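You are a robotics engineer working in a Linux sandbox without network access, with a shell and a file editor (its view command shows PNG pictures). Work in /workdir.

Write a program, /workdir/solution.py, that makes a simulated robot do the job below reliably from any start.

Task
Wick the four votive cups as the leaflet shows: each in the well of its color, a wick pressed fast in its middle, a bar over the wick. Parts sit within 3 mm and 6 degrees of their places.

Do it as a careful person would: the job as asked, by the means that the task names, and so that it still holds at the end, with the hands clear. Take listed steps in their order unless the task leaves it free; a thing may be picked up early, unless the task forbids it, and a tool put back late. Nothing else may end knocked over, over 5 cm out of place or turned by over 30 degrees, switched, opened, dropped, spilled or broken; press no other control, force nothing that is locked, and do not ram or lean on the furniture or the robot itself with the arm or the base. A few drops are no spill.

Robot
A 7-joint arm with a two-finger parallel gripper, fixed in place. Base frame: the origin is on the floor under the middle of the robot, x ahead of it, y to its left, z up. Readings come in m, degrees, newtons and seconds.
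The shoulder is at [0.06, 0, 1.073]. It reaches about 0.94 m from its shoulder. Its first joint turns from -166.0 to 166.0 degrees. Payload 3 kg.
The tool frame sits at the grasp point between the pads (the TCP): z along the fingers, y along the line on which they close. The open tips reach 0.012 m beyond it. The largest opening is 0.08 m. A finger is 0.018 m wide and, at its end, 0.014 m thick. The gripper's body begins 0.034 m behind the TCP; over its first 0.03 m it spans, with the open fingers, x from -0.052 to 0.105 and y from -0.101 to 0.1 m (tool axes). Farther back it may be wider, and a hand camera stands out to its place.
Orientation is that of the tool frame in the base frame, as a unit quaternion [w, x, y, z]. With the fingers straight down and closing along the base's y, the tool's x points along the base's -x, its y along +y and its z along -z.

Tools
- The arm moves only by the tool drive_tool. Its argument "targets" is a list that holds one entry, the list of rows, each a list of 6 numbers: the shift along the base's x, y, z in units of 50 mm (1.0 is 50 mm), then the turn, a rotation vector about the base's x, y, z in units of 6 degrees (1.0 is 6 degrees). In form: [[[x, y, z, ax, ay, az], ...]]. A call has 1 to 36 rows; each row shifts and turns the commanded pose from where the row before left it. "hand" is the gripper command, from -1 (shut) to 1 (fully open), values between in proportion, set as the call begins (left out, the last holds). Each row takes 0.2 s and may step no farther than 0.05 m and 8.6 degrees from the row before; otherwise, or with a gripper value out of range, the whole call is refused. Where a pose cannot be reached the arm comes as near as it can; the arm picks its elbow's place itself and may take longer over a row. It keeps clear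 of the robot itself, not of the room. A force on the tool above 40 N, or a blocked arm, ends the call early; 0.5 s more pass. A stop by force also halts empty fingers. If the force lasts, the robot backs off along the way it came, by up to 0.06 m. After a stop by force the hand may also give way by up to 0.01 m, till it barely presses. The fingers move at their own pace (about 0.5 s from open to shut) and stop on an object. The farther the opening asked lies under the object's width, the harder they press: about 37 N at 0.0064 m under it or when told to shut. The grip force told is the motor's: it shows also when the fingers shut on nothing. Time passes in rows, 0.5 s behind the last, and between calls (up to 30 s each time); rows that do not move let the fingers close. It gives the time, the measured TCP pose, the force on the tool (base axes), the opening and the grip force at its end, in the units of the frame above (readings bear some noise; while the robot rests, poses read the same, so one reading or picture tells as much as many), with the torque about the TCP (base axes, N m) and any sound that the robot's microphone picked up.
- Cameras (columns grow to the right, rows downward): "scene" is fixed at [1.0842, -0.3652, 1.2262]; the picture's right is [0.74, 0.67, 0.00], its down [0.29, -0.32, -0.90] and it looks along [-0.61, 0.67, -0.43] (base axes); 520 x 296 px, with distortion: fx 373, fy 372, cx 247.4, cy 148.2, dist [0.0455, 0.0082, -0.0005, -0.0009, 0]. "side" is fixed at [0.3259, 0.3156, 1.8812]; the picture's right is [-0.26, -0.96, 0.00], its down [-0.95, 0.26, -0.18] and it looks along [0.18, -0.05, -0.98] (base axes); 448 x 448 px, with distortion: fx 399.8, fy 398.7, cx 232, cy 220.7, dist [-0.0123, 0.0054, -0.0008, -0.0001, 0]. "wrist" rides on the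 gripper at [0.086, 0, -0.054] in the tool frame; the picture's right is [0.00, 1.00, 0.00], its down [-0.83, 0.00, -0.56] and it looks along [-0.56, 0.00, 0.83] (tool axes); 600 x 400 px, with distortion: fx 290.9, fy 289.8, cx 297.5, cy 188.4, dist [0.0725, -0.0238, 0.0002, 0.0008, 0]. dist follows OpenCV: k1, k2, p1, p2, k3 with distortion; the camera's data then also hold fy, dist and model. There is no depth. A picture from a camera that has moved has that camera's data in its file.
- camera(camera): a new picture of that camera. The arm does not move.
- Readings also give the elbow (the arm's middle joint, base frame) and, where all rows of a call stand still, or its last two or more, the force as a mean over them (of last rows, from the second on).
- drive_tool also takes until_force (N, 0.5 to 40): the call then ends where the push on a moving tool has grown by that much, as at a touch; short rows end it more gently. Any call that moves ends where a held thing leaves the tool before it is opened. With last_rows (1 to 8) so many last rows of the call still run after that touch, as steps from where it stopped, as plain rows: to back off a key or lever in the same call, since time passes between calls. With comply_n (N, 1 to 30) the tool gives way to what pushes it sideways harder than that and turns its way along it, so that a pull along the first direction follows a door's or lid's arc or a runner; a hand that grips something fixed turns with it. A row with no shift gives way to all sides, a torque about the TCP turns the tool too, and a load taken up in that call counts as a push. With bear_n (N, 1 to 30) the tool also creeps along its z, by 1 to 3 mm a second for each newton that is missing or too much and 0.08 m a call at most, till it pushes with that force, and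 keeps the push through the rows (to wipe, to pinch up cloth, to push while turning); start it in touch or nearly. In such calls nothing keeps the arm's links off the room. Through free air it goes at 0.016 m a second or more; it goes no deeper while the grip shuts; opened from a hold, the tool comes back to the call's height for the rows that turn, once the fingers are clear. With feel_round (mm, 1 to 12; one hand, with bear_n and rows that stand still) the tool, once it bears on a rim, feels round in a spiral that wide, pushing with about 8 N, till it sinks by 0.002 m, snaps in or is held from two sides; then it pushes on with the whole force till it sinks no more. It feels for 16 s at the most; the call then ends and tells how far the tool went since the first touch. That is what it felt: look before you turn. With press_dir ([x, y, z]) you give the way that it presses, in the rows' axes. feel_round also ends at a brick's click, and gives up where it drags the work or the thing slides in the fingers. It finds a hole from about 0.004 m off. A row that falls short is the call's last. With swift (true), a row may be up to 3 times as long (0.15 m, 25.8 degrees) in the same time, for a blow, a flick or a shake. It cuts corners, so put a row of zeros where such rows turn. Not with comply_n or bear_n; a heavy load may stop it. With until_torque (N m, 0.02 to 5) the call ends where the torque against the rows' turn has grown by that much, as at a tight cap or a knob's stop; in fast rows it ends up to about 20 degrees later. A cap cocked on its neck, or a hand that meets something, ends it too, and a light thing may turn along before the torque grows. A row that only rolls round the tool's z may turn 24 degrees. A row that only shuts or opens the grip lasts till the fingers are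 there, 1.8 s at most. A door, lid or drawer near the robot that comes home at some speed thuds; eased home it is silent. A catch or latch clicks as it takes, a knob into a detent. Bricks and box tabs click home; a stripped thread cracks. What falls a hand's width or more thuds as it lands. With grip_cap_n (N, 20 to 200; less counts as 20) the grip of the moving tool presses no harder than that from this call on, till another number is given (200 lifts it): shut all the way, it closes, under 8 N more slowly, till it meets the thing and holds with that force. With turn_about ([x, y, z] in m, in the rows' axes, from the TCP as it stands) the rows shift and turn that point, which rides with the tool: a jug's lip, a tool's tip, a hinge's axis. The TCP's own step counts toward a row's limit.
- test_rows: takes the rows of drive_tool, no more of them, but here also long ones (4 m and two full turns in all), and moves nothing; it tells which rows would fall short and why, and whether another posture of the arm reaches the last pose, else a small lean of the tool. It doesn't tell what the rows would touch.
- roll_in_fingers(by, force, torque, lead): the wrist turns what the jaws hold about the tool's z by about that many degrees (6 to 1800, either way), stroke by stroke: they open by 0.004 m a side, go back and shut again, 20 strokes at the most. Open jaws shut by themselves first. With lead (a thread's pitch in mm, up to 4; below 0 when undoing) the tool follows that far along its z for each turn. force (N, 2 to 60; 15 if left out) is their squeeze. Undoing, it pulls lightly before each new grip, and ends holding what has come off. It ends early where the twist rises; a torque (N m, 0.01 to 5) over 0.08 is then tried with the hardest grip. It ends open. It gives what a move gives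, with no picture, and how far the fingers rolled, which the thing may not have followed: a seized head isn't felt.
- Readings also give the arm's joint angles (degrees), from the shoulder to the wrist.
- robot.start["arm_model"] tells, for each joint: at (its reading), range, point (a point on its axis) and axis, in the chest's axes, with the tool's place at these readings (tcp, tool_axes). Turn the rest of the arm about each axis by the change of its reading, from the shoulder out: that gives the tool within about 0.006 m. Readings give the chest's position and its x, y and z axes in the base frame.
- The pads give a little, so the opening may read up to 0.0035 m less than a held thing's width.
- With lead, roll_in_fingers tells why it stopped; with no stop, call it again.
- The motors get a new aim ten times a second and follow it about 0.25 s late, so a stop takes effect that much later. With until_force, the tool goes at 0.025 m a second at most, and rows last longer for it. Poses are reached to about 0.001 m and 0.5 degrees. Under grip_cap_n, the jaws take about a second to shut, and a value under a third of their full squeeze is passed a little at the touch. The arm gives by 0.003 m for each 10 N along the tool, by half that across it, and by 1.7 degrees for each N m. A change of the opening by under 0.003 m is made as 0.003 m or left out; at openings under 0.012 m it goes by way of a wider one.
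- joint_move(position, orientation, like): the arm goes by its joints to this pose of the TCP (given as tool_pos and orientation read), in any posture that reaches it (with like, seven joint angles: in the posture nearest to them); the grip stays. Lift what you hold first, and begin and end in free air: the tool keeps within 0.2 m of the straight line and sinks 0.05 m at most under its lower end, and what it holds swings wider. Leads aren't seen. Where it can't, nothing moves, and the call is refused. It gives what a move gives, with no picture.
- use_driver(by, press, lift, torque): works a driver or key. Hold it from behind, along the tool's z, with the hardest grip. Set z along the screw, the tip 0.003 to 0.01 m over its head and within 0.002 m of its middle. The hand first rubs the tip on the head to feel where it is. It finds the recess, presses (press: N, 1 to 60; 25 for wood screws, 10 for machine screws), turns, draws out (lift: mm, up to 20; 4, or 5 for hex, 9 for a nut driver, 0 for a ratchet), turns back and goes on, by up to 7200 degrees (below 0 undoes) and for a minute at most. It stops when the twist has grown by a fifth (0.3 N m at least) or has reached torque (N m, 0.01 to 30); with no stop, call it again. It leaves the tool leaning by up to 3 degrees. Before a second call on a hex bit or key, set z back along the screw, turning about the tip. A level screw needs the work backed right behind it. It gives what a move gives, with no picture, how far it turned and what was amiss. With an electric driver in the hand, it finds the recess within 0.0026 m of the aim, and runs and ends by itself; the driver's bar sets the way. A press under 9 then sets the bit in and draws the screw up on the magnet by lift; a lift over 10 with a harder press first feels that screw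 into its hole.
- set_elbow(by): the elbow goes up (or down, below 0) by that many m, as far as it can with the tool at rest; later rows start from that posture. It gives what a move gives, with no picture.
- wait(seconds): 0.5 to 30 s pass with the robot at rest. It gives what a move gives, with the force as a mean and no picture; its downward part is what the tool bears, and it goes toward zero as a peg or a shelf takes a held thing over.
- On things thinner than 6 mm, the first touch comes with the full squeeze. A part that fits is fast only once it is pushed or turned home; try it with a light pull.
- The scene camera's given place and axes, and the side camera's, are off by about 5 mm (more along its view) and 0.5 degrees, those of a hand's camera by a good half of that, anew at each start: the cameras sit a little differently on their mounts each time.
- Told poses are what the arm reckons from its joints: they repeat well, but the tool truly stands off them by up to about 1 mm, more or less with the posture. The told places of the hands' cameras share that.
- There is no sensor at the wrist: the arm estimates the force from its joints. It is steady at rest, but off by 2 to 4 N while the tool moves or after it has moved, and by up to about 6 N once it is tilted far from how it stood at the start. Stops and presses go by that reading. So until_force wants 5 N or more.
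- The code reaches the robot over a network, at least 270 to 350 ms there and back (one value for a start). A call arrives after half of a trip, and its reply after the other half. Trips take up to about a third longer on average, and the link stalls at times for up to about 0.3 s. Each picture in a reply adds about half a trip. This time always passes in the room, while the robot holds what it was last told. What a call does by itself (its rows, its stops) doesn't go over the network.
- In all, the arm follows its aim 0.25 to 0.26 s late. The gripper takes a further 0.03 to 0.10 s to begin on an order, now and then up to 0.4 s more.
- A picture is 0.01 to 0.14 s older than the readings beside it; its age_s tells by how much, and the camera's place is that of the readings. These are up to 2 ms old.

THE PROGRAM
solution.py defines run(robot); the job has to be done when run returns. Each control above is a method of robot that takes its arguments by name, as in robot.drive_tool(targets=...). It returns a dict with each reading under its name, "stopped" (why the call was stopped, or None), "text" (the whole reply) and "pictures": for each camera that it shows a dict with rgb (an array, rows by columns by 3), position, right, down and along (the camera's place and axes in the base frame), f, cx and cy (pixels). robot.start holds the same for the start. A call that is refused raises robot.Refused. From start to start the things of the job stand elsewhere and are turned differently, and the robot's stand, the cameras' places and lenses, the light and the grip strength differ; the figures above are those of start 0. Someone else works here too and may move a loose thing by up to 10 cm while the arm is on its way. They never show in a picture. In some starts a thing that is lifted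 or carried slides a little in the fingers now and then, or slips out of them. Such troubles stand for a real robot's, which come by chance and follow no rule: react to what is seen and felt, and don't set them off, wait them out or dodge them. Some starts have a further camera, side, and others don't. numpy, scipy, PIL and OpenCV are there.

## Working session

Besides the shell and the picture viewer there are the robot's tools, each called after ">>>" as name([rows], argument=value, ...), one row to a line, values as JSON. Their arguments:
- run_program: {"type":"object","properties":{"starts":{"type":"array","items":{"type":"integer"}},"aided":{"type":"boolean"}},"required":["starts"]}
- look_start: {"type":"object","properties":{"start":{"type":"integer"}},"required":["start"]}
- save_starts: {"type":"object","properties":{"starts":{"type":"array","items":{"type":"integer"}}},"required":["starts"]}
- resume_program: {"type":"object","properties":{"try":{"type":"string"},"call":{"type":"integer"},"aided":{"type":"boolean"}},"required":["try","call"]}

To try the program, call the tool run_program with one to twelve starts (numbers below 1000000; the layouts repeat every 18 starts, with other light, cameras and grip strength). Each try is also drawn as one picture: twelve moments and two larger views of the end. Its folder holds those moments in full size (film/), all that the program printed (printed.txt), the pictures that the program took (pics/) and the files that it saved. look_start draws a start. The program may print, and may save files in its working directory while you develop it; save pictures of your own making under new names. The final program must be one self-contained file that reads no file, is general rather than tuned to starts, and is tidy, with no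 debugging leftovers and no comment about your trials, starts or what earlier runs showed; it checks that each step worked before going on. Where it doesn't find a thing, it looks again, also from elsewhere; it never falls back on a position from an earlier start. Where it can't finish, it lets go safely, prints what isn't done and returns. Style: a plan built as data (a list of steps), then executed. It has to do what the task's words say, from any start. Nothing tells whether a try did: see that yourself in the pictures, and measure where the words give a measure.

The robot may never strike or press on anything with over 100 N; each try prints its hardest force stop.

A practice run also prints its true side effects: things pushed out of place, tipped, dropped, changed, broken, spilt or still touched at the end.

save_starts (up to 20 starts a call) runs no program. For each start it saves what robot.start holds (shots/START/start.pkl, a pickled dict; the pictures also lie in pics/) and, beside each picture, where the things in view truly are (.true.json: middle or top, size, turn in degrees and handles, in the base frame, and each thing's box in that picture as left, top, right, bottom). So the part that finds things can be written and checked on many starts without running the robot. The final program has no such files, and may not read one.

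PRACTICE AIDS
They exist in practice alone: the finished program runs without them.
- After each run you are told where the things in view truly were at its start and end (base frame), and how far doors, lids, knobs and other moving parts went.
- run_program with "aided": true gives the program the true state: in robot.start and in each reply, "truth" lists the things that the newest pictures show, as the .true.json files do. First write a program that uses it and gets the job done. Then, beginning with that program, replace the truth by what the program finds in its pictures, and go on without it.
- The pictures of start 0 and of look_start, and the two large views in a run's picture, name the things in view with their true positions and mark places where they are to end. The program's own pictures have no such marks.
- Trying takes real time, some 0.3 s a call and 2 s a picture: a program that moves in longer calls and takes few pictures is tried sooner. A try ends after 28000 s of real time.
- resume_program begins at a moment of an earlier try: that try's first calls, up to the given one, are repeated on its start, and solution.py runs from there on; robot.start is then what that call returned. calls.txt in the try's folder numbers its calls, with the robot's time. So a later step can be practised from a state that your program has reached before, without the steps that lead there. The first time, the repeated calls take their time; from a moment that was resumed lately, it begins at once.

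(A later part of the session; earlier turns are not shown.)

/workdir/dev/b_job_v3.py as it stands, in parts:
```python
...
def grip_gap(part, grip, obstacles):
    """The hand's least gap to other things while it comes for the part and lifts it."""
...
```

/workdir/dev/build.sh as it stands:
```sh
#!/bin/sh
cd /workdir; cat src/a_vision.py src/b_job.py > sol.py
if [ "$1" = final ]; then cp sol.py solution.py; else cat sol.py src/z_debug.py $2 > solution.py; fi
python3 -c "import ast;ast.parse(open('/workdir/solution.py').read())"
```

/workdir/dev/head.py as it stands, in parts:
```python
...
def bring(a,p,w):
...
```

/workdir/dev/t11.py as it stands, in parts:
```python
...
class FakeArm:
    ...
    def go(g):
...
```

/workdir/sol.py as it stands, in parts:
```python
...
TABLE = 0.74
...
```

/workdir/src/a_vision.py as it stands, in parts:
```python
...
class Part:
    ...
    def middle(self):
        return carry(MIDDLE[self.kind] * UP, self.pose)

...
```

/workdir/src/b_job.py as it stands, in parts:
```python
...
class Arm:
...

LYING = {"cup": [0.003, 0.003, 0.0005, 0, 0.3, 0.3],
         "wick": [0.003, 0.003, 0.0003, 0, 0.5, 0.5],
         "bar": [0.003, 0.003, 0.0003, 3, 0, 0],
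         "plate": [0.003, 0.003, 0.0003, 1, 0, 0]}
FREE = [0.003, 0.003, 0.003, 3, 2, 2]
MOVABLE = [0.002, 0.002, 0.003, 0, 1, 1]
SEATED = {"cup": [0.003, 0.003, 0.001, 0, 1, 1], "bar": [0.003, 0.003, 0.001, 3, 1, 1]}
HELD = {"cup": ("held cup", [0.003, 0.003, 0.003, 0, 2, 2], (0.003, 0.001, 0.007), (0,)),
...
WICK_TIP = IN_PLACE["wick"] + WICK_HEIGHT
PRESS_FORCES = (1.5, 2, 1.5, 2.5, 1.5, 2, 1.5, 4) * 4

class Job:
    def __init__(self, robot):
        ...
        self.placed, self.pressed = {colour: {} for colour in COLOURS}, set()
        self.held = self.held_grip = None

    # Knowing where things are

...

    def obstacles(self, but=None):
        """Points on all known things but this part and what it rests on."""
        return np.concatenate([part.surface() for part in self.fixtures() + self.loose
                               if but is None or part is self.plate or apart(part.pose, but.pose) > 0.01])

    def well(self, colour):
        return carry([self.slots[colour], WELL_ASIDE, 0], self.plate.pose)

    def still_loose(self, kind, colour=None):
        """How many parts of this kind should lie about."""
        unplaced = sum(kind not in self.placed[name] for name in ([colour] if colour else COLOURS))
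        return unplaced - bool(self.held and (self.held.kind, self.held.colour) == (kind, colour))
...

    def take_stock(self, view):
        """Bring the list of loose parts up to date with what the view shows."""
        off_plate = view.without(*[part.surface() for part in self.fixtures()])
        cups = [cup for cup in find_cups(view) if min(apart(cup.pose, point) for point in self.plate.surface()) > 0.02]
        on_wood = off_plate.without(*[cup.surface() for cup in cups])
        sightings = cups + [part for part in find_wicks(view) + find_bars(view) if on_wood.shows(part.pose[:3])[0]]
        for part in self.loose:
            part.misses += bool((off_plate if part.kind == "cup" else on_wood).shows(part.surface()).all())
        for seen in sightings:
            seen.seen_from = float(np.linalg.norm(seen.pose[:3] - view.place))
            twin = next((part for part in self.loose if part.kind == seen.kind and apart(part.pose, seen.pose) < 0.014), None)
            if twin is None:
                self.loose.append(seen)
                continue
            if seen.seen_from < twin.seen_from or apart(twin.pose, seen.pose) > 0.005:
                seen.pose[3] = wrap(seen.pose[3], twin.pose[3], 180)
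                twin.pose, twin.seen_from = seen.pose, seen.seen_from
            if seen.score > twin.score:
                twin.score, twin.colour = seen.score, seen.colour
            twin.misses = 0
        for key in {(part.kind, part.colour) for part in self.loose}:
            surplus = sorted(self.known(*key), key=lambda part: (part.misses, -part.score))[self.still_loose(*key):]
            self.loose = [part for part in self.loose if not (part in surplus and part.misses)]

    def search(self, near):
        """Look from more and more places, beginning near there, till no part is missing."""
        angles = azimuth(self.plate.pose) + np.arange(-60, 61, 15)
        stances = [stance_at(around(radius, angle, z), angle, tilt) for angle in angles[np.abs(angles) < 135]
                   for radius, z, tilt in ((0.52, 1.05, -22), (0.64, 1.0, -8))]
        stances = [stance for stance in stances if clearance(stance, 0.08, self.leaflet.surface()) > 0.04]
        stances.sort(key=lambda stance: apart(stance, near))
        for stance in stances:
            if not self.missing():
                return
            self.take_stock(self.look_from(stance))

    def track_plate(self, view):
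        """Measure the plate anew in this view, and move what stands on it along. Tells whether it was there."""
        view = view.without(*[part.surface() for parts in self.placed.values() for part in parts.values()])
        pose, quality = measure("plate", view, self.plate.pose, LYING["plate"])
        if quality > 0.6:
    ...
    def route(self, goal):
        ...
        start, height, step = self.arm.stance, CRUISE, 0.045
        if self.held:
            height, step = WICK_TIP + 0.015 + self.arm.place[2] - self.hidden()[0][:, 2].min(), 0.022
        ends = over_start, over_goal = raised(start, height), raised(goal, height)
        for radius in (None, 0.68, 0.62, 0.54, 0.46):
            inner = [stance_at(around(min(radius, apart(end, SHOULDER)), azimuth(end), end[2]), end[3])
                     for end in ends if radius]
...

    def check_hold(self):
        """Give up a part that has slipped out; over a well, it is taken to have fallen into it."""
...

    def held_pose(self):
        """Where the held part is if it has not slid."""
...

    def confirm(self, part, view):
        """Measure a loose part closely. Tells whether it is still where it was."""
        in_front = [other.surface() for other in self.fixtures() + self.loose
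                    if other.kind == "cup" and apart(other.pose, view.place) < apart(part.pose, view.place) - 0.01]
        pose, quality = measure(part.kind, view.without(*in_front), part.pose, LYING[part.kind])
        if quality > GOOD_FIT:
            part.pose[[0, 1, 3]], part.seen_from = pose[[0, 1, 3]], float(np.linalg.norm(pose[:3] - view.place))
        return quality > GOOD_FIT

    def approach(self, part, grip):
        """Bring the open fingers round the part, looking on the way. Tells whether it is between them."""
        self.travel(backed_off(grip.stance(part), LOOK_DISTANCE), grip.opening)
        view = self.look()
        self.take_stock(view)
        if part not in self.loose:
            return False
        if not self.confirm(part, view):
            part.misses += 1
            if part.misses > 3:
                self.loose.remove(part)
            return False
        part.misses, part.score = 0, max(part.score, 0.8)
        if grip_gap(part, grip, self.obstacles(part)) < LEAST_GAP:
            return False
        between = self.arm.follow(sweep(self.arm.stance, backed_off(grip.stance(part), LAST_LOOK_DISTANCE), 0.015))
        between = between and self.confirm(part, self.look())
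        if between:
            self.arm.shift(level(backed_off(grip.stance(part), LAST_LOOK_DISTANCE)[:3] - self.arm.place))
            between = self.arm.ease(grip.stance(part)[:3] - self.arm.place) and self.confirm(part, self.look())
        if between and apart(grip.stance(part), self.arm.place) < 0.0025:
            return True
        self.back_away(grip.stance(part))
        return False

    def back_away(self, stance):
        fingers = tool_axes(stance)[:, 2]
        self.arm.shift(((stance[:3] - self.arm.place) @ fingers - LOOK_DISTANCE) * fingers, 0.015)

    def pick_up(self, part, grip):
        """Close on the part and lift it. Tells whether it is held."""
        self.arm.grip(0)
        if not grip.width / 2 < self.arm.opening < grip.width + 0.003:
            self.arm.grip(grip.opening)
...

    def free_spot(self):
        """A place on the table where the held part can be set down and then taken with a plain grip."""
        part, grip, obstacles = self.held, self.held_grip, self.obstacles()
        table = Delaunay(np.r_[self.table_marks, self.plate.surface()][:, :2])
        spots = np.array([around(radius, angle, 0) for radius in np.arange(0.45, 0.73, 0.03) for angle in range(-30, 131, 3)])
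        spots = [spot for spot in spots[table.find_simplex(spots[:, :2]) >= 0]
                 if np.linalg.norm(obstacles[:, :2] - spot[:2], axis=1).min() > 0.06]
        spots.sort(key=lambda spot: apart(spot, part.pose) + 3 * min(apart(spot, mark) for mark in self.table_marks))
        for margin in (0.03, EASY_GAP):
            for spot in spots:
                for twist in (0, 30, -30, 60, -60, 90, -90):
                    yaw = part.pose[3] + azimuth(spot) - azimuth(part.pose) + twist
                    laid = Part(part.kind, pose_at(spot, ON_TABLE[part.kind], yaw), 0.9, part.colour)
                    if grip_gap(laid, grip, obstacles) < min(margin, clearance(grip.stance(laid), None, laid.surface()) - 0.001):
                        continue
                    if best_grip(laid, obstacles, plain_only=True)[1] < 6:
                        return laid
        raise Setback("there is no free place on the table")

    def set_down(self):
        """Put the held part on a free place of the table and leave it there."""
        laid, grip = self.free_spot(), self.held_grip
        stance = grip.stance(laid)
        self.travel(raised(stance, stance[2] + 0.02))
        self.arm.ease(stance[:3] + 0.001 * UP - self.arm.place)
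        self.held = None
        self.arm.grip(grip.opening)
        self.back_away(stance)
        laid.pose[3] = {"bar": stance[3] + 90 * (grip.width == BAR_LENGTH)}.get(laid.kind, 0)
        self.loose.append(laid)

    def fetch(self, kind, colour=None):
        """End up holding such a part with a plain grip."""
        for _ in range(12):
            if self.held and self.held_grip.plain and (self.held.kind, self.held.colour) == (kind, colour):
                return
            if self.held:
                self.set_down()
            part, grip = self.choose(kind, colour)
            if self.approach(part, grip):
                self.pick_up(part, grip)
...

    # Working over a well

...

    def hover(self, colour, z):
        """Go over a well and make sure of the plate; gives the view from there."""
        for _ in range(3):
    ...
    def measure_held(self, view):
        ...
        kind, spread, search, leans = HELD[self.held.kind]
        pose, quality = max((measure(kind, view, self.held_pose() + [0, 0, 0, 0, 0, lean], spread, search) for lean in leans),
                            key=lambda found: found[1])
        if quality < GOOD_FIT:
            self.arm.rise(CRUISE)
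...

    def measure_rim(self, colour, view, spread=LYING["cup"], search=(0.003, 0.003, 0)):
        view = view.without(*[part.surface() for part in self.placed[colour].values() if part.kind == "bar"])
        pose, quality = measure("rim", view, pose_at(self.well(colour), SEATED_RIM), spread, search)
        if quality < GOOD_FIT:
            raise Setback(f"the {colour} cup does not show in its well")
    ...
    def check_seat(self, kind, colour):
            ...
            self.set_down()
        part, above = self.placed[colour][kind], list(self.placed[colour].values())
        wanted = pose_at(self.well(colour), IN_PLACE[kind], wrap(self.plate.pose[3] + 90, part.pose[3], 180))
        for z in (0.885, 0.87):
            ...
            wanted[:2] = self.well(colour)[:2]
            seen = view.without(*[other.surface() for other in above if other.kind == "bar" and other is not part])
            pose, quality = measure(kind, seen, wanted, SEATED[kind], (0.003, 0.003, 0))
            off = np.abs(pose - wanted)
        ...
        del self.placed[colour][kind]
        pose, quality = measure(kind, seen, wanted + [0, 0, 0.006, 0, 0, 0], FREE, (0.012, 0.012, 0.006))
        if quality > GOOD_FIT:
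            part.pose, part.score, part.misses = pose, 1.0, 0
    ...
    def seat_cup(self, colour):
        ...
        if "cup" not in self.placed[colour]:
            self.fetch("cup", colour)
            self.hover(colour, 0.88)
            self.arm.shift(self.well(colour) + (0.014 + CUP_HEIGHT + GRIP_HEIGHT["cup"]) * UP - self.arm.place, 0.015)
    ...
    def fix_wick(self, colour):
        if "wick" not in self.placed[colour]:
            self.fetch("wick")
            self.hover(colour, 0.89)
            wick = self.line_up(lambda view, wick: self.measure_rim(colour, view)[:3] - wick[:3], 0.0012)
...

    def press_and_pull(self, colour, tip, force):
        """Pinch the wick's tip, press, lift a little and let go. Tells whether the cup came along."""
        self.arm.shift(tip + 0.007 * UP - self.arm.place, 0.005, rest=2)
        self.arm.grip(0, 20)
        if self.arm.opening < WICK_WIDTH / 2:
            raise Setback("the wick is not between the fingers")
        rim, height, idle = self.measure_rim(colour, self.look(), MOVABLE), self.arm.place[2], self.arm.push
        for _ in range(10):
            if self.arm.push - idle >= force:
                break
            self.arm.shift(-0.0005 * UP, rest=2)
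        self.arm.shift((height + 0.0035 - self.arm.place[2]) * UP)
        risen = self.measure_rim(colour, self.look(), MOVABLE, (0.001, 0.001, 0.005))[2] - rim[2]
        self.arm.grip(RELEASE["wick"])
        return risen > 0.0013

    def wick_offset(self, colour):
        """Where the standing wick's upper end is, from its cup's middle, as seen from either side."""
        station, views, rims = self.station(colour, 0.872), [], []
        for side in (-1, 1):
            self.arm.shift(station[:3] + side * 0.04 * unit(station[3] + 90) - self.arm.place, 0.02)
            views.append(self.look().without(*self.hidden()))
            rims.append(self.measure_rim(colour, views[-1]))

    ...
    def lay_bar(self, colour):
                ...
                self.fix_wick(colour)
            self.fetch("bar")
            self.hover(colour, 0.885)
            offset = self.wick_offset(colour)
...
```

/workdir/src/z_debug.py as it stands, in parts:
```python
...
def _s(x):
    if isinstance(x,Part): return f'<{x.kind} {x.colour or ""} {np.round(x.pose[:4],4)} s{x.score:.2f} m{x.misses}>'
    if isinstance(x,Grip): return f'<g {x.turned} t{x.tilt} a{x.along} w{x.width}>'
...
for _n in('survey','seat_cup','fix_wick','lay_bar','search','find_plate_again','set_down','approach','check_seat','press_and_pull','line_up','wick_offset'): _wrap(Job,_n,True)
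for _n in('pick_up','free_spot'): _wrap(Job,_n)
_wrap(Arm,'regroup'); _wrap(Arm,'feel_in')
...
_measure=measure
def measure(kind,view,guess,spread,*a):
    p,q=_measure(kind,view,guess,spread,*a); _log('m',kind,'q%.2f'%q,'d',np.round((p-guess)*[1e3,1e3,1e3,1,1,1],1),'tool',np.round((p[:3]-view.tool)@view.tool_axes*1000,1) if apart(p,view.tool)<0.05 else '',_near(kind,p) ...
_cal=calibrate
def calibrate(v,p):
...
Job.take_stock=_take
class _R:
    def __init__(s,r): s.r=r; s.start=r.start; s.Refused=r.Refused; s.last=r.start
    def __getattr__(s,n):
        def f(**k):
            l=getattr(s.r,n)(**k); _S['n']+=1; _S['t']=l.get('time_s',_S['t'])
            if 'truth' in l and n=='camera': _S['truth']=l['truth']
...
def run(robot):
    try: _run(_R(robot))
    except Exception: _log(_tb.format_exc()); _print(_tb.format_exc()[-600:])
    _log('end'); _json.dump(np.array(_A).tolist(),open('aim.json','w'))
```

```bash
cd /workdir && python3 - <<'E'
s=open('src/b_job.py').read()
def rep(a,b,n=1):
    global s
    assert s.count(a)==n,(a,s.count(a)); s=s.replace(a,b)
def between(a,b): return s[s.index(a):s.index(b)]
rep('''PRESS_FORCES = (1.5, 2, 1.5, 2.5, 1.5, 2, 1.5, 4) * 4''','''PRESS_FORCES = (1.2, 1.2, 2, 1.2, 2, 1.2, 3, 1.2, 2, 5)''')
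rep('''        self.held = self.held_grip = None
''','''        self.held = self.held_grip = None
        self.dropped = set()
''')
rep(between('    def obstacles(self','    def well(self'),'''    def obstacles(self, but=None):
        """Points on all known things but this part and what it rests on."""
        points = np.concatenate([part.surface() for part in self.fixtures() + self.loose
                                 if but is None or part is self.plate or apart(part.middle, but.middle) > 0.01])
        return points if but is None else points[points[:, 2] > but.floor + 0.001]

    def on_plate(self, place, margin=0.0):
        local = (place - self.plate.pose[:3]) @ axes_of(self.plate.pose)
        return bool(np.all(np.abs(local[:2]) < np.array([PLATE_LENGTH, PLATE_WIDTH]) / 2 + margin))

''')
rep(between('    def take_stock(self','    def track_plate(self'),'''    def take_stock(self, view):
        """Bring the list of parts that stand on the table up to date with what the view shows."""
        off_plate = view.without(*[part.surface() for part in self.fixtures()])
        cups = [cup for cup in find_cups(view) if not self.on_plate(cup.middle, 0.02)]
        on_wood = off_plate.without(*[cup.surface() for cup in cups])
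        sightings = cups + [part for part in find_wicks(view) + find_bars(view) if on_wood.shows(part.pose[:3])[0]]
        standing = [part for part in self.loose if not part.lean and part.floor < TABLE + 0.005]
        for part in standing:
            part.misses += bool((off_plate if part.kind == "cup" else on_wood).shows(part.surface()).all())
        for seen in sightings:
            seen.seen_from = float(np.linalg.norm(seen.pose[:3] - view.place))
            twin = self.twin_of(seen)
            if twin is None:
                self.loose.append(seen)
            elif twin in standing:
                if seen.seen_from < twin.seen_from or apart(twin.pose, seen.pose) > 0.005:
                    seen.pose[3] = wrap(seen.pose[3], twin.pose[3], 180)
                    twin.pose, twin.seen_from = seen.pose, seen.seen_from
                if seen.score > twin.score:
                    twin.score, twin.colour = seen.score, seen.colour
                twin.misses = 0
        for key in {(part.kind, part.colour) for part in self.loose}:
            surplus = sorted(self.known(*key), key=lambda part: (part.misses, -part.score))[self.still_loose(*key):]
            self.loose = [part for part in self.loose if not (part in surplus and part.misses)]

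    def twin_of(self, seen):
        return next((part for part in self.loose if part.kind == seen.kind and apart(part.middle, seen.middle) < 0.014), None)

    def look_for_dropped(self, view, kind, colour):
        """Add what the view shows of such parts that lie on the table or the plate, any way up."""
        sure = [part for part in self.fixtures() + self.loose if part is not self.plate and not part.misses]
        view = view.without(*[part.surface() for part in sure if part.score > 0.75])
        for floor, free in ((TABLE, view.without(self.plate.surface())), (PLATE_TOP, view)):
            for seen in find_dropped(free, kind, colour, floor):
                twin = self.twin_of(seen)
                if self.on_plate(seen.middle) != (floor == PLATE_TOP) or twin and twin.score > seen.score:
                    continue
                if twin:
                    self.loose.remove(twin)
                self.loose.append(seen)

    def search(self, near):
        """Look from more and more places, beginning near there, till no part is missing."""
        angles = azimuth(self.plate.pose) + np.arange(-60, 61, 15)
        stances = [stance_at(around(radius, angle, z), angle, tilt) for angle in angles[np.abs(angles) < 135]
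                   for radius, z, tilt in ((0.52, 1.05, -22), (0.64, 1.0, -8))]
        stances = [stance for stance in stances if clearance(stance, 0.08, self.leaflet.surface()) > 0.04]
        stances.sort(key=lambda stance: apart(stance, near))
        for stance in stances:
            if not self.missing():
                return
            view = self.look_from(stance)
            self.take_stock(view)
            for key in self.dropped.intersection(self.missing()):
                self.look_for_dropped(view, *key)
        self.dropped.update(self.missing())

''')
rep('''        if self.held:
            height, step = WICK_TIP + 0.015 + self.arm.place[2] - self.hidden()[0][:, 2].min(), 0.022
''','''        if self.held:
            step = 0.022
        if self.ready():
            height = WICK_TIP + 0.015 + self.arm.place[2] - self.hidden()[0][:, 2].min()
''')
rep(between('    def check_hold(self','    def held_pose(self'),'''    def ready(self):
        """Whether a part is held in such a way that it can be placed."""
        return bool(self.held and self.held_grip.apt and not self.held.lean)

    def check_hold(self):
        """Give up a part that has slipped out; over a well, it is taken to have fallen into it."""
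        if self.held and self.arm.opening < self.held_grip.width / 4:
            kind = self.held.kind
            self.dropped.add((kind, self.held.colour))
            for colour in COLOURS:
                if self.held and kind not in self.placed[colour] and apart(self.well(colour), self.arm.place) < 0.008:
                    self.let_go(colour)
            self.held = None
            raise Setback(f"the {kind} slipped out of the fingers")

''')
rep(between('    def confirm(self','    def back_away(self'),'''    def confirm(self, part, view):
        """Measure a loose part closely. Tells whether it is still where it was."""
        in_front = [other.surface() for other in self.fixtures() + self.loose if other is not part
                    and other.kind == "cup" and apart(other.pose, view.place) < apart(part.pose, view.place) - 0.01]
        pose, quality = measure(part.kind, view.without(*in_front), part.pose, FALLEN if part.lean else STANDING[part.kind])
        if quality > GOOD_FIT:
            part.pose[[0, 1, 3]], part.seen_from = pose[[0, 1, 3]], float(np.linalg.norm(pose[:3] - view.place))
        return quality > GOOD_FIT

    def rests_otherwise(self, part, view):
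        """Whether a close view shows the part to rest another way up than was thought; if so, that is noted."""
        if (part.kind, part.colour) not in self.dropped:
            return False
        pose, quality = recognise(part.kind, view, part.middle, part.floor, part.pose[3] + np.array([0, 180]))
        otherwise = quality > 0.6 and axes_of(pose)[:, 2] @ axes_of(part.pose)[:, 2] < 0.5
        if otherwise:
            part.pose = pose
        return otherwise

    def approach(self, part, grip):
        """Bring the open fingers round the part, looking on the way. Tells whether it is between them."""
        self.travel(backed_off(grip.stance(part), LOOK_DISTANCE), grip.opening)
        view = self.look()
        self.take_stock(view)
        if part not in self.loose or self.rests_otherwise(part, view):
            return False
        if not self.confirm(part, view):
            part.misses += 1
            if part.misses > 3:
                self.loose.remove(part)
            return False
        part.misses, part.score = 0, max(part.score, 0.8)
        if way_gap(grip.stance(part), grip.opening, part, self.obstacles(part)) < LEAST_GAP:
            return False
        between = self.arm.follow(sweep(self.arm.stance, backed_off(grip.stance(part), LAST_LOOK_DISTANCE), 0.015))
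        between = between and self.confirm(part, self.look())
        if between:
            self.arm.shift(level(backed_off(grip.stance(part), LAST_LOOK_DISTANCE)[:3] - self.arm.place))
            between = self.arm.ease(grip.stance(part)[:3] - self.arm.place) and self.confirm(part, self.look())
        if between and apart(grip.stance(part), self.arm.place) < 0.0025:
            return True
        self.back_away(grip.stance(part))
        return False

''')
rep('if not grip.width / 2 < self.arm.opening < grip.width + 0.003:','if not grip.width / 4 < self.arm.opening < grip.width + 0.003:')
rep(between('    def free_spot(self','    # Working over a well'),'''    def free_spot(self):
        """The stance that sets the held part down where it is easy to take again, and the part as it rests there."""
        part, grip, obstacles = self.held, self.held_grip, self.obstacles()
        table = Delaunay(np.r_[self.table_marks, self.plate.surface()][:, :2])
        spots = np.array([around(radius, angle, 0) for radius in np.arange(0.45, 0.73, 0.03) for angle in range(-30, 131, 3)])
        spots = [spot for spot in spots[table.find_simplex(spots[:, :2]) >= 0]
                 if np.linalg.norm(obstacles[:, :2] - spot[:2], axis=1).min() > 0.06]
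        spots.sort(key=lambda spot: apart(spot, part.pose) + 3 * min(apart(spot, mark) for mark in self.table_marks))
        for margin, spot, twist in itertools.product((0.03, EASY_GAP), spots, sorted(range(-150, 181, 30), key=abs)):
            stance, laid = grip.release(part, spot, part.pose[3] + azimuth(spot) - azimuth(part.pose) + twist)
            stance[2] += max(LEAST_GAP + 0.001 - headroom(stance), 0)
            unhindered = min(margin, clearance(stance, None, laid.surface()) - 0.001)
            if way_gap(stance, grip.opening, laid, obstacles) >= max(unhindered, LEAST_GAP) \\
                    and best_grip(laid, obstacles, apt_only=True)[1] < (90 if laid.lean else 6):
                return stance, laid
        return grip.stance(part), part

    def set_down(self):
        """Put the held part on a free place of the table, or else back where it was, and leave it there."""
        stance, laid = self.free_spot()
        self.travel(raised(stance, stance[2] + 0.02))
        self.arm.ease(stance[:3] + 0.001 * UP - self.arm.place)
        self.held = None
        self.arm.grip(self.held_grip.opening)
        self.back_away(stance)
        if laid.kind == "bar":
            laid.pose[3] = wrap(stance[3] + 90 * (self.held_grip.width == BAR_LENGTH), laid.pose[3], 180)
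        self.loose.append(laid)

    def fetch(self, kind, colour=None):
        """End up holding such a part, ready to be placed."""
        for _ in range(12):
            if self.ready() and (self.held.kind, self.held.colour) == (kind, colour):
                return
            if self.held:
                self.set_down()
            part, grip = self.choose(kind, colour)
            if self.approach(part, grip):
                self.pick_up(part, grip)
        raise Setback(f"no {kind} could be picked up")

''')
rep('''    def hover(self, colour, z):
''','''    def bring(self, colour, z):
        """Carry the held part to its well from beside the plate, not over the other cups."""
        across = unit(self.plate.pose[3] + 90)
        side = np.sign((self.arm.place - self.plate.pose[:3]) @ across)
        beside = self.station(colour, z) + np.r_[(0.1 * side - WELL_ASIDE) * across, 0, 0]
        if apart(self.arm.place, self.well(colour)) > 0.12 and reachable(beside) \\
                and clearance(beside, 0.03, self.leaflet.surface()) > 0.035:
            self.travel(beside)
        self.hover(colour, z)

    def hover(self, colour, z):
''')
rep('''        pose, quality = max((measure(kind, view, self.held_pose() + [0, 0, 0, 0, 0, lean], spread, search) for lean in leans),
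                            key=lambda found: found[1])
''','''        pose, quality = measure(kind, view, [self.held_pose() + [0, 0, 0, 0, 0, lean] for lean in leans], spread, search)
''')
rep('''    def measure_rim(self, colour, view, spread=LYING["cup"], search=(0.003, 0.003, 0)):
        view = view.without(*[part.surface() for part in self.placed[colour].values() if part.kind == "bar"])
        pose, quality = measure("rim", view, pose_at(self.well(colour), SEATED_RIM), spread, search)
''','''    def without_bar(self, colour, view):
        return view.without(*[part.surface() for part in self.placed[colour].values() if part.kind == "bar"])

    def measure_rim(self, colour, view):
        pose, quality = measure("rim", self.without_bar(colour, view), pose_at(self.well(colour), SEATED_RIM),
                                STANDING["cup"], (0.003, 0.003, 0))
''')
rep('''        part, above = self.placed[colour][kind], list(self.placed[colour].values())
''','''        part = self.placed[colour][kind]
''')
rep('''            seen = view.without(*[other.surface() for other in above if other.kind == "bar" and other is not part])
''','''            seen = view if kind == "bar" else self.without_bar(colour, view)
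''')
rep('''        pose, quality = measure(kind, seen, wanted + [0, 0, 0.006, 0, 0, 0], FREE, (0.012, 0.012, 0.006))
''','''        twists = range(-40, 41, 4) if kind == "bar" else [0]
        pose, quality = measure(kind, seen, [wanted + [0, 0, 0.004, twist, 0, 0] for twist in twists], FREE, (0.012, 0.012, 0.005))
''')
rep('''            self.fetch("cup", colour)
            self.hover(colour, 0.88)''','''            self.fetch("cup", colour)
            self.bring(colour, 0.88)''')
rep('''            self.fetch("wick")
            self.hover(colour, 0.89)''','''            self.fetch("wick")
            self.bring(colour, 0.89)''')
rep('''            self.fetch("bar")
            self.hover(colour, 0.885)''','''            self.fetch("bar")
            self.bring(colour, 0.885)''')
rep(between('    def press_and_pull(self','    def wick_offset(self'),'''    def press_and_pull(self, colour, tip, force):
        """Pinch the wick's tip, press, lift a little and let go. Tells whether the cup came along.

        A wick that comes up alone is drawn well off the cup's floor, so that the next press starts afresh.
        """
        self.arm.shift(tip + 0.007 * UP - self.arm.place, 0.005, rest=2)
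        self.arm.grip(0, 20)
        if self.arm.opening < WICK_WIDTH / 4:
            raise Setback("the wick is not between the fingers")
        before, height, idle = self.without_bar(colour, self.look()), self.arm.place[2], self.arm.push
        for _ in range(10):
            if self.arm.push - idle >= force:
                break
            self.arm.shift(-0.0005 * UP, rest=2)
        self.arm.shift((height + 0.004 - self.arm.place[2]) * UP)
        fast = has_risen(self.measure_rim(colour, before), before, self.without_bar(colour, self.look()))
        if not fast:
            self.arm.shift(0.01 * UP)
            self.arm.shift((height + 0.0015 - self.arm.place[2]) * UP, 0.004)
        self.arm.grip(RELEASE["wick"])
        return fast

''')
rep('''MOVABLE = [0.002, 0.002, 0.003, 0, 1, 1]
''','')
s=s.replace('LYING[','STANDING[')
rep('''LYING = {"cup": [0.003, 0.003, 0.0005, 0, 0.3, 0.3],
         "wick": [0.003, 0.003, 0.0003, 0, 0.5, 0.5],
         "bar": [0.003, 0.003, 0.0003, 3, 0, 0],
         "plate": [0.003, 0.003, 0.0003, 1, 0, 0]}''','''STANDING = {"cup": [0.003, 0.003, 0.0005, 0, 0.3, 0.3],
            "wick": [0.003, 0.003, 0.0003, 0, 0.5, 0.5],
            "bar": [0.003, 0.003, 0.0003, 3, 0, 0],
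            "plate": [0.003, 0.003, 0.0003, 1, 0, 0]}''')
open('src/b_job.py','w').write(s)
E
sh dev/build.sh; grep -n "plain\|grip_gap\|GRIPS\|\.along" src/*.py; cat dev/t11.py
```

```text
src/b_job.py:175:        """Go up and, if the joints find a way, into the plain posture."""
src/z_debug.py:12:    if isinstance(x,Grip): return f'<g {x.turned} t{x.tilt} a{x.along} w{x.width}>'
import sys,time; sys.path[:0]=['dev','.']
from ds import *; from sol import *
import sol
from multiprocessing import Pool
cv2.setNumThreads(1)
np.set_printoptions(precision=3,suppress=True,linewidth=200)
class FakeArm:
    stance=stance_at([0.45,0.1,1.0],10)
    @property
    def place(s): return s.stance[:3]
def one(r):
    T=things(r); out=[]
    class R: start={}
    j=Job(R); j.arm=FakeArm()
    tl=[t for t in T if 'leaf' in t['name']][0]
    j.leaflet=Part('leaflet',pose_at(np.array(tl['centre'])-0.0965*unit(tl['yaw']+90),0.74,tl['yaw']))
    E=[l for l in entries(r) if l['tag'] in('survey',)]; V=[View(picture(l['file']),np.zeros(6),l['opening']) for l in E]
    pl,s=max((find_plate(v) for v in V),key=lambda f:f[1]); j.plate=Part('plate',pl); j.slots=dict(zip(COLOURS,SLOTS))
    for t in T:
        for k in('cup','wick','bar'):
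            if k in t['name'] and not any(apart(t['centre'],p.pose)<0.01 for p in j.loose) and t['size'][2]<0.08 and max(t['size'])<0.09:
                j.loose.append(Part(k,pose_at(t['centre'],ON_TABLE[k],t['yaw']),1.0,next((c for c in COLOURS if c in t['name']),None)))
    j.table_marks=np.array([p.pose[:3] for p in j.loose])
    def go(g):
        way=j.route(g); bad=[i for i,s in enumerate(way) if not reachable(s)]
        gap=min(clearance(s,0.08,j.leaflet.surface()) for s in way)
        if bad or gap<0.02: out.append(f'[route bad {bad}/{len(way)} gap {gap:.3f} {g}]')
        j.arm.stance=g
    for tw in(175,90,0,-90): go(j.plate_view(tw))
    t0=time.time()
    for kind in('cup','wick','bar'):
        for c in COLOURS:
            for it in range(4):
                try: p,g=j.choose(kind,c if kind=='cup' else None)
                except Exception as e: out.append(f'FAIL {kind} {e} {[(round(apart(p.pose,SHOULDER),3)) for p in j.known(kind,c if kind=="cup" else None)]}'); break
                gap=grip_gap(p,g,j.obstacles(p))
                if not g.plain or gap<0.012: out.append(f'{kind} r{apart(p.pose,SHOULDER):.2f} t{g.tilt} turn{g.turned} a{g.along} gap{gap*1000:.0f}')
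                go(backed_off(g.stance(p),0.1)); j.arm.stance=g.stance(p); j.loose.remove(p)
                if g.plain: break
                j.held,j.held_grip=p,g
                try: laid=j.free_spot()
                except Exception as e: out.append(f'FAIL spot {e}'); j.held=None; break
                go(raised(g.stance(laid),g.stance(laid)[2]+0.02)); j.held=None; laid.pose[3]={"bar": g.stance(laid)[3] + 90 * (g.width == BAR_LENGTH)}.get(laid.kind, 0); j.loose.append(laid)
            go(j.station(c,0.885)); j.placed[c][kind]=Part(kind,pose_at(j.well(c),IN_PLACE[kind],j.arm.stance[3]))
    st=int(r.split('_')[-1].replace('start',''))
    print(st%18,len(j.table_marks),'%.0fs'%(time.time()-t0),'plate r%.2f'%apart(pl,SHOULDER),'; '.join(out),flush=True)
Pool(2).map(one,RUNS)
```

```bash
cd /workdir && python3 - <<'E'
s=open('src/z_debug.py').read()
s=s.replace("f'<g {x.turned} t{x.tilt} a{x.along} w{x.width}>'","f'<g {x.turned} t{x.tilt}{x.tipping:+} h{x.hold} w{x.width}>'")
s=s.replace("{np.round(x.pose[:4],4)} s{x.score:.2f}","{np.round(x.pose[:4],4)} l{x.lean} s{x.score:.2f}")
s=s.replace("for _n in('pick_up','free_spot'): _wrap(Job,_n)","for _n in('pick_up','free_spot','rests_otherwise'): _wrap(Job,_n)")
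s=s.replace('''def measure(kind,view,guess,spread,*a):
    p,q=_measure(kind,view,guess,spread,*a); _log(''','''def measure(kind,view,guess,spread,*a):
    p,q=_measure(kind,view,guess,spread,*a); guess=np.atleast_2d(guess)[0]
    if not _S.get('quiet'): _log(''')
s=s.replace('''class _R:''','''_ld=Job.look_for_dropped
def _lfd(self,view,*k):
    old=list(self.loose); _S['quiet']=1; _ld(self,view,*k); _S['quiet']=0
    _log('dropped',*k,'+',*[_s(p)+_near(p.kind,p.middle) for p in self.loose if p not in old])
Job.look_for_dropped=_lfd
class _Late(BaseException): pass
_CAP=[1700]
class _R:''')
s=s.replace('''            l=getattr(s.r,n)(**k);''','''            if _S['t']>_CAP[0]: raise _Late()
            l=getattr(s.r,n)(**k);''')
s=s.replace('''    except Exception: _log(''','''    except _Late: print('TIME CAP')
    except Exception: _log(''')
open('src/z_debug.py','w').write(s)
s=open('dev/t11.py').read()
s=s.replace("gap=grip_gap(p,g,j.obstacles(p))","gap=way_gap(g.stance(p),g.opening,p,j.obstacles(p))").replace("g.plain","g.apt").replace("a{g.along}","a{g.hold[0]}")
s=s.replace("try: laid=j.free_spot()","try: st,laid=j.free_spot(); assert laid is not p").replace("g.stance(laid)","st")
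s=s.replace("        j.arm.stance=g\n","""        ob=j.obstacles(); wg=min(np.linalg.norm(ob[:,None]-wrist_of(s),axis=-1).min()-WRIST_RADIUS for s in way)
        if wg<0.01: out.append(f'[wrist gap {wg:.3f}]')
        j.arm.stance=g
""")
open('dev/t11.py','w').write(s)
E
sh dev/build.sh; timeout 560 python3 dev/t11.py
```

```text
2 12 0s plate r0.64 FAIL cup 'leaflet' [0.67]; FAIL cup 'leaflet' [0.578]; FAIL cup 'leaflet' [0.645]; FAIL cup 'leaflet' [0.738]; FAIL wick 'leaflet' [0.614, 0.653, 0.744, 0.696]; FAIL wick 'leaflet' [0.614, 0.653, 0.744, 0.696]; FAIL wick 'leaflet' [0.614, 0.653, 0.744, 0.696]; FAIL wick 'leaflet' [0.614, 0.653, 0.744, 0.696]; FAIL bar 'leaflet' [0.584, 0.754, 0.766, 0.476]; FAIL bar 'leaflet' [0.584, 0.754, 0.766, 0.476]; FAIL bar 'leaflet' [0.584, 0.754, 0.766, 0.476]; FAIL bar 'leaflet' [0.584, 0.754, 0.766, 0.476]
1 12 0s plate r0.51 FAIL cup 'leaflet' [0.675]; FAIL cup 'leaflet' [0.808]; FAIL cup 'leaflet' [0.619]; FAIL cup 'leaflet' [0.534]; FAIL wick 'leaflet' [0.654, 0.674, 0.56, 0.493]; FAIL wick 'leaflet' [0.654, 0.674, 0.56, 0.493]; FAIL wick 'leaflet' [0.654, 0.674, 0.56, 0.493]; FAIL wick 'leaflet' [0.654, 0.674, 0.56, 0.493]; FAIL bar 'leaflet' [0.62, 0.756, 0.376, 0.436]; FAIL bar 'leaflet' [0.62, 0.756, 0.376, 0.436]; FAIL bar 'leaflet' [0.62, 0.756, 0.376, 0.436]; FAIL bar 'leaflet' [0.62, 0.756, 0.376, 0.436]
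3 12 0s plate r0.71 FAIL cup 'leaflet' [0.638]; FAIL cup 'leaflet' [0.544]; FAIL cup 'leaflet' [0.771]; FAIL cup 'leaflet' [0.505]; FAIL wick 'leaflet' [0.632, 0.776, 0.722, 0.784]; FAIL wick 'leaflet' [0.632, 0.776, 0.722, 0.784]; FAIL wick 'leaflet' [0.632, 0.776, 0.722, 0.784]; FAIL wick 'leaflet' [0.632, 0.776, 0.722, 0.784]; FAIL bar 'leaflet' [0.503, 0.693, 0.632, 0.794]; FAIL bar 'leaflet' [0.503, 0.693, 0.632, 0.794]; FAIL bar 'leaflet' [0.503, 0.693, 0.632, 0.794]; FAIL bar 'leaflet' [0.503, 0.693, 0.632, 0.794]
2 12 0s plate r0.64 FAIL cup 'leaflet' [0.67]; FAIL cup 'leaflet' [0.578]; FAIL cup 'leaflet' [0.645]; FAIL cup 'leaflet' [0.738]; FAIL wick 'leaflet' [0.614, 0.653, 0.744, 0.696]; FAIL wick 'leaflet' [0.614, 0.653, 0.744, 0.696]; FAIL wick 'leaflet' [0.614, 0.653, 0.744, 0.696]; FAIL wick 'leaflet' [0.614, 0.653, 0.744, 0.696]; FAIL bar 'leaflet' [0.584, 0.754, 0.766, 0.476]; FAIL bar 'leaflet' [0.584, 0.754, 0.766, 0.476]; FAIL bar 'leaflet' [0.584, 0.754, 0.766, 0.476]; FAIL bar 'leaflet' [0.584, 0.754, 0.766, 0.476]
0 12 0s plate r0.68 FAIL cup 'leaflet' [0.719]; FAIL cup 'leaflet' [0.454]; FAIL cup 'leaflet' [0.731]; FAIL cup 'leaflet' [0.524]; FAIL wick 'leaflet' [0.755, 0.781, 0.789, 0.747]; FAIL wick 'leaflet' [0.755, 0.781, 0.789, 0.747]; FAIL wick 'leaflet' [0.755, 0.781, 0.789, 0.747]; FAIL wick 'leaflet' [0.755, 0.781, 0.789, 0.747]; FAIL bar 'leaflet' [0.617, 0.872, 0.665, 0.638]; FAIL bar 'leaflet' [0.617, 0.872, 0.665, 0.638]; FAIL bar 'leaflet' [0.617, 0.872, 0.665, 0.638]; FAIL bar 'leaflet' [0.617, 0.872, 0.665, 0.638]
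4 12 0s plate r0.65 FAIL cup 'leaflet' [0.553]; FAIL cup 'leaflet' [0.626]; FAIL cup 'leaflet' [0.435]; FAIL cup 'leaflet' [0.509]; FAIL wick 'leaflet' [0.759, 0.58, 0.692, 0.701]; FAIL wick 'leaflet' [0.759, 0.58, 0.692, 0.701]; FAIL wick 'leaflet' [0.759, 0.58, 0.692, 0.701]; FAIL wick 'leaflet' [0.759, 0.58, 0.692, 0.701]; FAIL bar 'leaflet' [0.611, 0.795, 0.556, 0.63]; FAIL bar 'leaflet' [0.611, 0.795, 0.556, 0.63]; FAIL bar 'leaflet' [0.611, 0.795, 0.556, 0.63]; FAIL bar 'leaflet' [0.611, 0.795, 0.556, 0.63]
5 12 0s plate r0.60 FAIL cup 'leaflet' [0.7]; FAIL cup 'leaflet' [0.752]; FAIL cup 'leaflet' [0.632]; FAIL cup 'leaflet' [0.562]; FAIL wick 'leaflet' [0.764, 0.764, 0.73, 0.766]; FAIL wick 'leaflet' [0.764, 0.764, 0.73, 0.766]; FAIL wick 'leaflet' [0.764, 0.764, 0.73, 0.766]; FAIL wick 'leaflet' [0.764, 0.764, 0.73, 0.766]; FAIL bar 'leaflet' [0.614, 0.868, 0.688, 0.648]; FAIL bar 'leaflet' [0.614, 0.868, 0.688, 0.648]; FAIL bar 'leaflet' [0.614, 0.868, 0.688, 0.648]; FAIL bar 'leaflet' [0.614, 0.868, 0.688, 0.648]
8 12 0s plate r0.60 FAIL cup 'leaflet' [0.806]; FAIL cup 'leaflet' [0.615]; FAIL cup 'leaflet' [0.61]; FAIL cup 'leaflet' [0.733]; FAIL wick 'leaflet' [0.804, 0.8, 0.868, 0.768]; FAIL wick 'leaflet' [0.804, 0.8, 0.868, 0.768]; FAIL wick 'leaflet' [0.804, 0.8, 0.868, 0.768]; FAIL wick 'leaflet' [0.804, 0.8, 0.868, 0.768]; FAIL bar 'leaflet' [0.632, 0.546, 0.643, 0.719]; FAIL bar 'leaflet' [0.632, 0.546, 0.643, 0.719]; FAIL bar 'leaflet' [0.632, 0.546, 0.643, 0.719]; FAIL bar 'leaflet' [0.632, 0.546, 0.643, 0.719]
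6 12 0s plate r0.62 FAIL cup 'leaflet' [0.616]; FAIL cup 'leaflet' [0.689]; FAIL cup 'leaflet' [0.516]; FAIL cup 'leaflet' [0.523]; FAIL wick 'leaflet' [0.682, 0.652, 0.804, 0.78]; FAIL wick 'leaflet' [0.682, 0.652, 0.804, 0.78]; FAIL wick 'leaflet' [0.682, 0.652, 0.804, 0.78]; FAIL wick 'leaflet' [0.682, 0.652, 0.804, 0.78]; FAIL bar 'leaflet' [0.648, 0.629, 0.735, 0.686]; FAIL bar 'leaflet' [0.648, 0.629, 0.735, 0.686]; FAIL bar 'leaflet' [0.648, 0.629, 0.735, 0.686]; FAIL bar 'leaflet' [0.648, 0.629, 0.735, 0.686]
9 12 0s plate r0.61 FAIL cup 'leaflet' [0.756]; FAIL cup 'leaflet' [0.623]; FAIL cup 'leaflet' [0.758]; FAIL cup 'leaflet' [0.801]; FAIL wick 'leaflet' [0.658, 0.566, 0.692, 0.572]; FAIL wick 'leaflet' [0.658, 0.566, 0.692, 0.572]; FAIL wick 'leaflet' [0.658, 0.566, 0.692, 0.572]; FAIL wick 'leaflet' [0.658, 0.566, 0.692, 0.572]; FAIL bar 'leaflet' [0.475, 0.462, 0.769, 0.504]; FAIL bar 'leaflet' [0.475, 0.462, 0.769, 0.504]; FAIL bar 'leaflet' [0.475, 0.462, 0.769, 0.504]; FAIL bar 'leaflet' [0.475, 0.462, 0.769, 0.504]
7 12 0s plate r0.62 FAIL cup 'leaflet' [0.51]; FAIL cup 'leaflet' [0.745]; FAIL cup 'leaflet' [0.808]; FAIL cup 'leaflet' [0.632]; FAIL wick 'leaflet' [0.765, 0.698, 0.741, 0.684]; FAIL wick 'leaflet' [0.765, 0.698, 0.741, 0.684]; FAIL wick 'leaflet' [0.765, 0.698, 0.741, 0.684]; FAIL wick 'leaflet' [0.765, 0.698, 0.741, 0.684]; FAIL bar 'leaflet' [0.774, 0.61, 0.604, 0.709]; FAIL bar 'leaflet' [0.774, 0.61, 0.604, 0.709]; FAIL bar 'leaflet' [0.774, 0.61, 0.604, 0.709]; FAIL bar 'leaflet' [0.774, 0.61, 0.604, 0.709]
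10 12 0s plate r0.52 FAIL cup 'leaflet' [0.647]; FAIL cup 'leaflet' [0.575]; FAIL cup 'leaflet' [0.729]; FAIL cup 'leaflet' [0.465]; FAIL wick 'leaflet' [0.485, 0.582, 0.681, 0.72]; FAIL wick 'leaflet' [0.485, 0.582, 0.681, 0.72]; FAIL wick 'leaflet' [0.485, 0.582, 0.681, 0.72]; FAIL wick 'leaflet' [0.485, 0.582, 0.681, 0.72]; FAIL bar 'leaflet' [0.644, 0.668, 0.571, 0.505]; FAIL bar 'leaflet' [0.644, 0.668, 0.571, 0.505]; FAIL bar 'leaflet' [0.644, 0.668, 0.571, 0.505]; FAIL bar 'leaflet' [0.644, 0.668, 0.571, 0.505]
11 12 0s plate r0.57 FAIL cup 'leaflet' [0.436]; FAIL cup 'leaflet' [0.626]; FAIL cup 'leaflet' [0.695]; FAIL cup 'leaflet' [0.438]; FAIL wick 'leaflet' [0.605, 0.645, 0.774, 0.712]; FAIL wick 'leaflet' [0.605, 0.645, 0.774, 0.712]; FAIL wick 'leaflet' [0.605, 0.645, 0.774, 0.712]; FAIL wick 'leaflet' [0.605, 0.645, 0.774, 0.712]; FAIL bar 'leaflet' [0.502, 0.546, 0.778, 0.561]; FAIL bar 'leaflet' [0.502, 0.546, 0.778, 0.561]; FAIL bar 'leaflet' [0.502, 0.546, 0.778, 0.561]; FAIL bar 'leaflet' [0.502, 0.546, 0.778, 0.561]
14 12 0s plate r0.57 FAIL cup 'leaflet' [0.381]; FAIL cup 'leaflet' [0.506]; FAIL cup 'leaflet' [0.646]; FAIL cup 'leaflet' [0.39]; FAIL wick 'leaflet' [0.701, 0.756, 0.885, 0.801]; FAIL wick 'leaflet' [0.701, 0.756, 0.885, 0.801]; FAIL wick 'leaflet' [0.701, 0.756, 0.885, 0.801]; FAIL wick 'leaflet' [0.701, 0.756, 0.885, 0.801]; FAIL bar 'leaflet' [0.627, 0.74, 0.637, 0.688]; FAIL bar 'leaflet' [0.627, 0.74, 0.637, 0.688]; FAIL bar 'leaflet' [0.627, 0.74, 0.637, 0.688]; FAIL bar 'leaflet' [0.627, 0.74, 0.637, 0.688]
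12 12 0s plate r0.62 FAIL cup 'leaflet' [0.75]; FAIL cup 'leaflet' [0.528]; FAIL cup 'leaflet' [0.598]; FAIL cup 'leaflet' [0.621]; FAIL wick 'leaflet' [0.686, 0.666, 0.709, 0.723]; FAIL wick 'leaflet' [0.686, 0.666, 0.709, 0.723]; FAIL wick 'leaflet' [0.686, 0.666, 0.709, 0.723]; FAIL wick 'leaflet' [0.686, 0.666, 0.709, 0.723]; FAIL bar 'leaflet' [0.619, 0.531, 0.616, 0.702]; FAIL bar 'leaflet' [0.619, 0.531, 0.616, 0.702]; FAIL bar 'leaflet' [0.619, 0.531, 0.616, 0.702]; FAIL bar 'leaflet' [0.619, 0.531, 0.616, 0.702]
15 12 0s plate r0.61 FAIL cup 'leaflet' [0.482]; FAIL cup 'leaflet' [0.623]; FAIL cup 'leaflet' [0.742]; FAIL cup 'leaflet' [0.433]; FAIL wick 'leaflet' [0.71, 0.756, 0.852, 0.864]; FAIL wick 'leaflet' [0.71, 0.756, 0.852, 0.864]; FAIL wick 'leaflet' [0.71, 0.756, 0.852, 0.864]; FAIL wick 'leaflet' [0.71, 0.756, 0.852, 0.864]; FAIL bar 'leaflet' [0.784, 0.715, 0.648, 0.751]; FAIL bar 'leaflet' [0.784, 0.715, 0.648, 0.751]; FAIL bar 'leaflet' [0.784, 0.715, 0.648, 0.751]; FAIL bar 'leaflet' [0.784, 0.715, 0.648, 0.751]
13 12 0s plate r0.61 FAIL cup 'leaflet' [0.592]; FAIL cup 'leaflet' [0.534]; FAIL cup 'leaflet' [0.828]; FAIL cup 'leaflet' [0.683]; FAIL wick 'leaflet' [0.748, 0.714, 0.632, 0.672]; FAIL wick 'leaflet' [0.748, 0.714, 0.632, 0.672]; FAIL wick 'leaflet' [0.748, 0.714, 0.632, 0.672]; FAIL wick 'leaflet' [0.748, 0.714, 0.632, 0.672]; FAIL bar 'leaflet' [0.575, 0.778, 0.578, 0.729]; FAIL bar 'leaflet' [0.575, 0.778, 0.578, 0.729]; FAIL bar 'leaflet' [0.575, 0.778, 0.578, 0.729]; FAIL bar 'leaflet' [0.575, 0.778, 0.578, 0.729]
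16 12 0s plate r0.64 FAIL cup 'leaflet' [0.491]; FAIL cup 'leaflet' [0.45]; FAIL cup 'leaflet' [0.478]; FAIL cup 'leaflet' [0.735]; FAIL wick 'leaflet' [0.672, 0.638, 0.625, 0.733]; FAIL wick 'leaflet' [0.672, 0.638, 0.625, 0.733]; FAIL wick 'leaflet' [0.672, 0.638, 0.625, 0.733]; FAIL wick 'leaflet' [0.672, 0.638, 0.625, 0.733]; FAIL bar 'leaflet' [0.756, 0.578, 0.514, 0.56]; FAIL bar 'leaflet' [0.756, 0.578, 0.514, 0.56]; FAIL bar 'leaflet' [0.756, 0.578, 0.514, 0.56]; FAIL bar 'leaflet' [0.756, 0.578, 0.514, 0.56]
17 12 0s plate r0.72 FAIL cup 'leaflet' [0.555]; FAIL cup 'leaflet' [0.546]; FAIL cup 'leaflet' [0.769]; FAIL cup 'leaflet' [0.537]; FAIL wick 'leaflet' [0.664, 0.817, 0.855, 0.851]; FAIL wick 'leaflet' [0.664, 0.817, 0.855, 0.851]; FAIL wick 'leaflet' [0.664, 0.817, 0.855, 0.851]; FAIL wick 'leaflet' [0.664, 0.817, 0.855, 0.851]; FAIL bar 'leaflet' [0.567, 0.711, 0.631, 0.724]; FAIL bar 'leaflet' [0.567, 0.711, 0.631, 0.724]; FAIL bar 'leaflet' [0.567, 0.711, 0.631, 0.724]; FAIL bar 'leaflet' [0.567, 0.711, 0.631, 0.724]
```

```bash
cd /workdir && sed -i 's/return carry(MIDDLE\[self.kind\] \* UP, self.pose)/return carry(MIDDLE.get(self.kind, 0) * UP, self.pose)/' src/a_vision.py && sh dev/build.sh; timeout 560 python3 dev/t11.py | cut -c1-330
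```

```text
2 12 1s plate r0.64 
1 12 2s plate r0.51 cup r0.81 t10 turn30 a0 gap39; bar r0.62 t0 turn180 a0 gap8
3 12 1s plate r0.71 bar r0.79 t0 turn0 a-0.012 gap53
2 12 1s plate r0.64 
0 12 4s plate r0.68 bar r0.62 t0 turn90 a0 gap40; bar r0.87 t-30 turn30 a0.012 gap14; [route bad []/75 gap 0.019 [  0.67    0.151   0.779 -54.155 -30.   ]]
4 12 4s plate r0.65 cup r0.63 t0 turn90 a0 gap8; bar r0.80 t-44 turn190 a-0.024 gap8; [route bad []/32 gap 0.014 [  0.412   0.584   0.779 176.438 -44.   ]]
5 12 1s plate r0.60 FAIL bar there is no bar that the hand can get at [0.868]
8 12 3s plate r0.60 cup r0.81 t-10 turn195 a0 gap19; wick r0.80 t10 turn135 a0 gap27; wick r0.80 t10 turn90 a0 gap18; wick r0.87 t30 turn90 a0 gap44
9 12 1s plate r0.61 cup r0.80 t10 turn165 a0 gap42; bar r0.46 t0 turn0 a0 gap10
6 12 4s plate r0.62 wick r0.80 t10 turn105 a0 gap28; bar r0.65 t0 turn90 a0 gap14
10 12 1s plate r0.52 cup r0.47 t0 turn120 a0 gap10
7 12 2s plate r0.62 cup r0.81 t10 turn225 a0 gap34; bar r0.77 t-20 turn-20 a0 gap17
11 12 2s plate r0.57 
14 12 1s plate r0.57 wick r0.80 t10 turn30 a0 gap68; wick r0.89 t38 turn75 a0 gap29; bar r0.63 t0 turn180 a0 gap9
12 12 1s plate r0.62 
13 12 2s plate r0.61 cup r0.83 t-10 turn180 a0 gap62; bar r0.58 t0 turn0 a0 gap5
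17 12 2s plate r0.72 wick r0.82 t10 turn90 a0 gap20; wick r0.85 t20 turn150 a0 gap14; wick r0.86 t-20 turn210 a0 gap35
15 12 5s plate r0.61 wick r0.85 t20 turn45 a0 gap16; wick r0.86 t30 turn180 a0 gap31; bar r0.78 t-20 turn210 a-0.012 gap14
16 12 1s plate r0.64 
```

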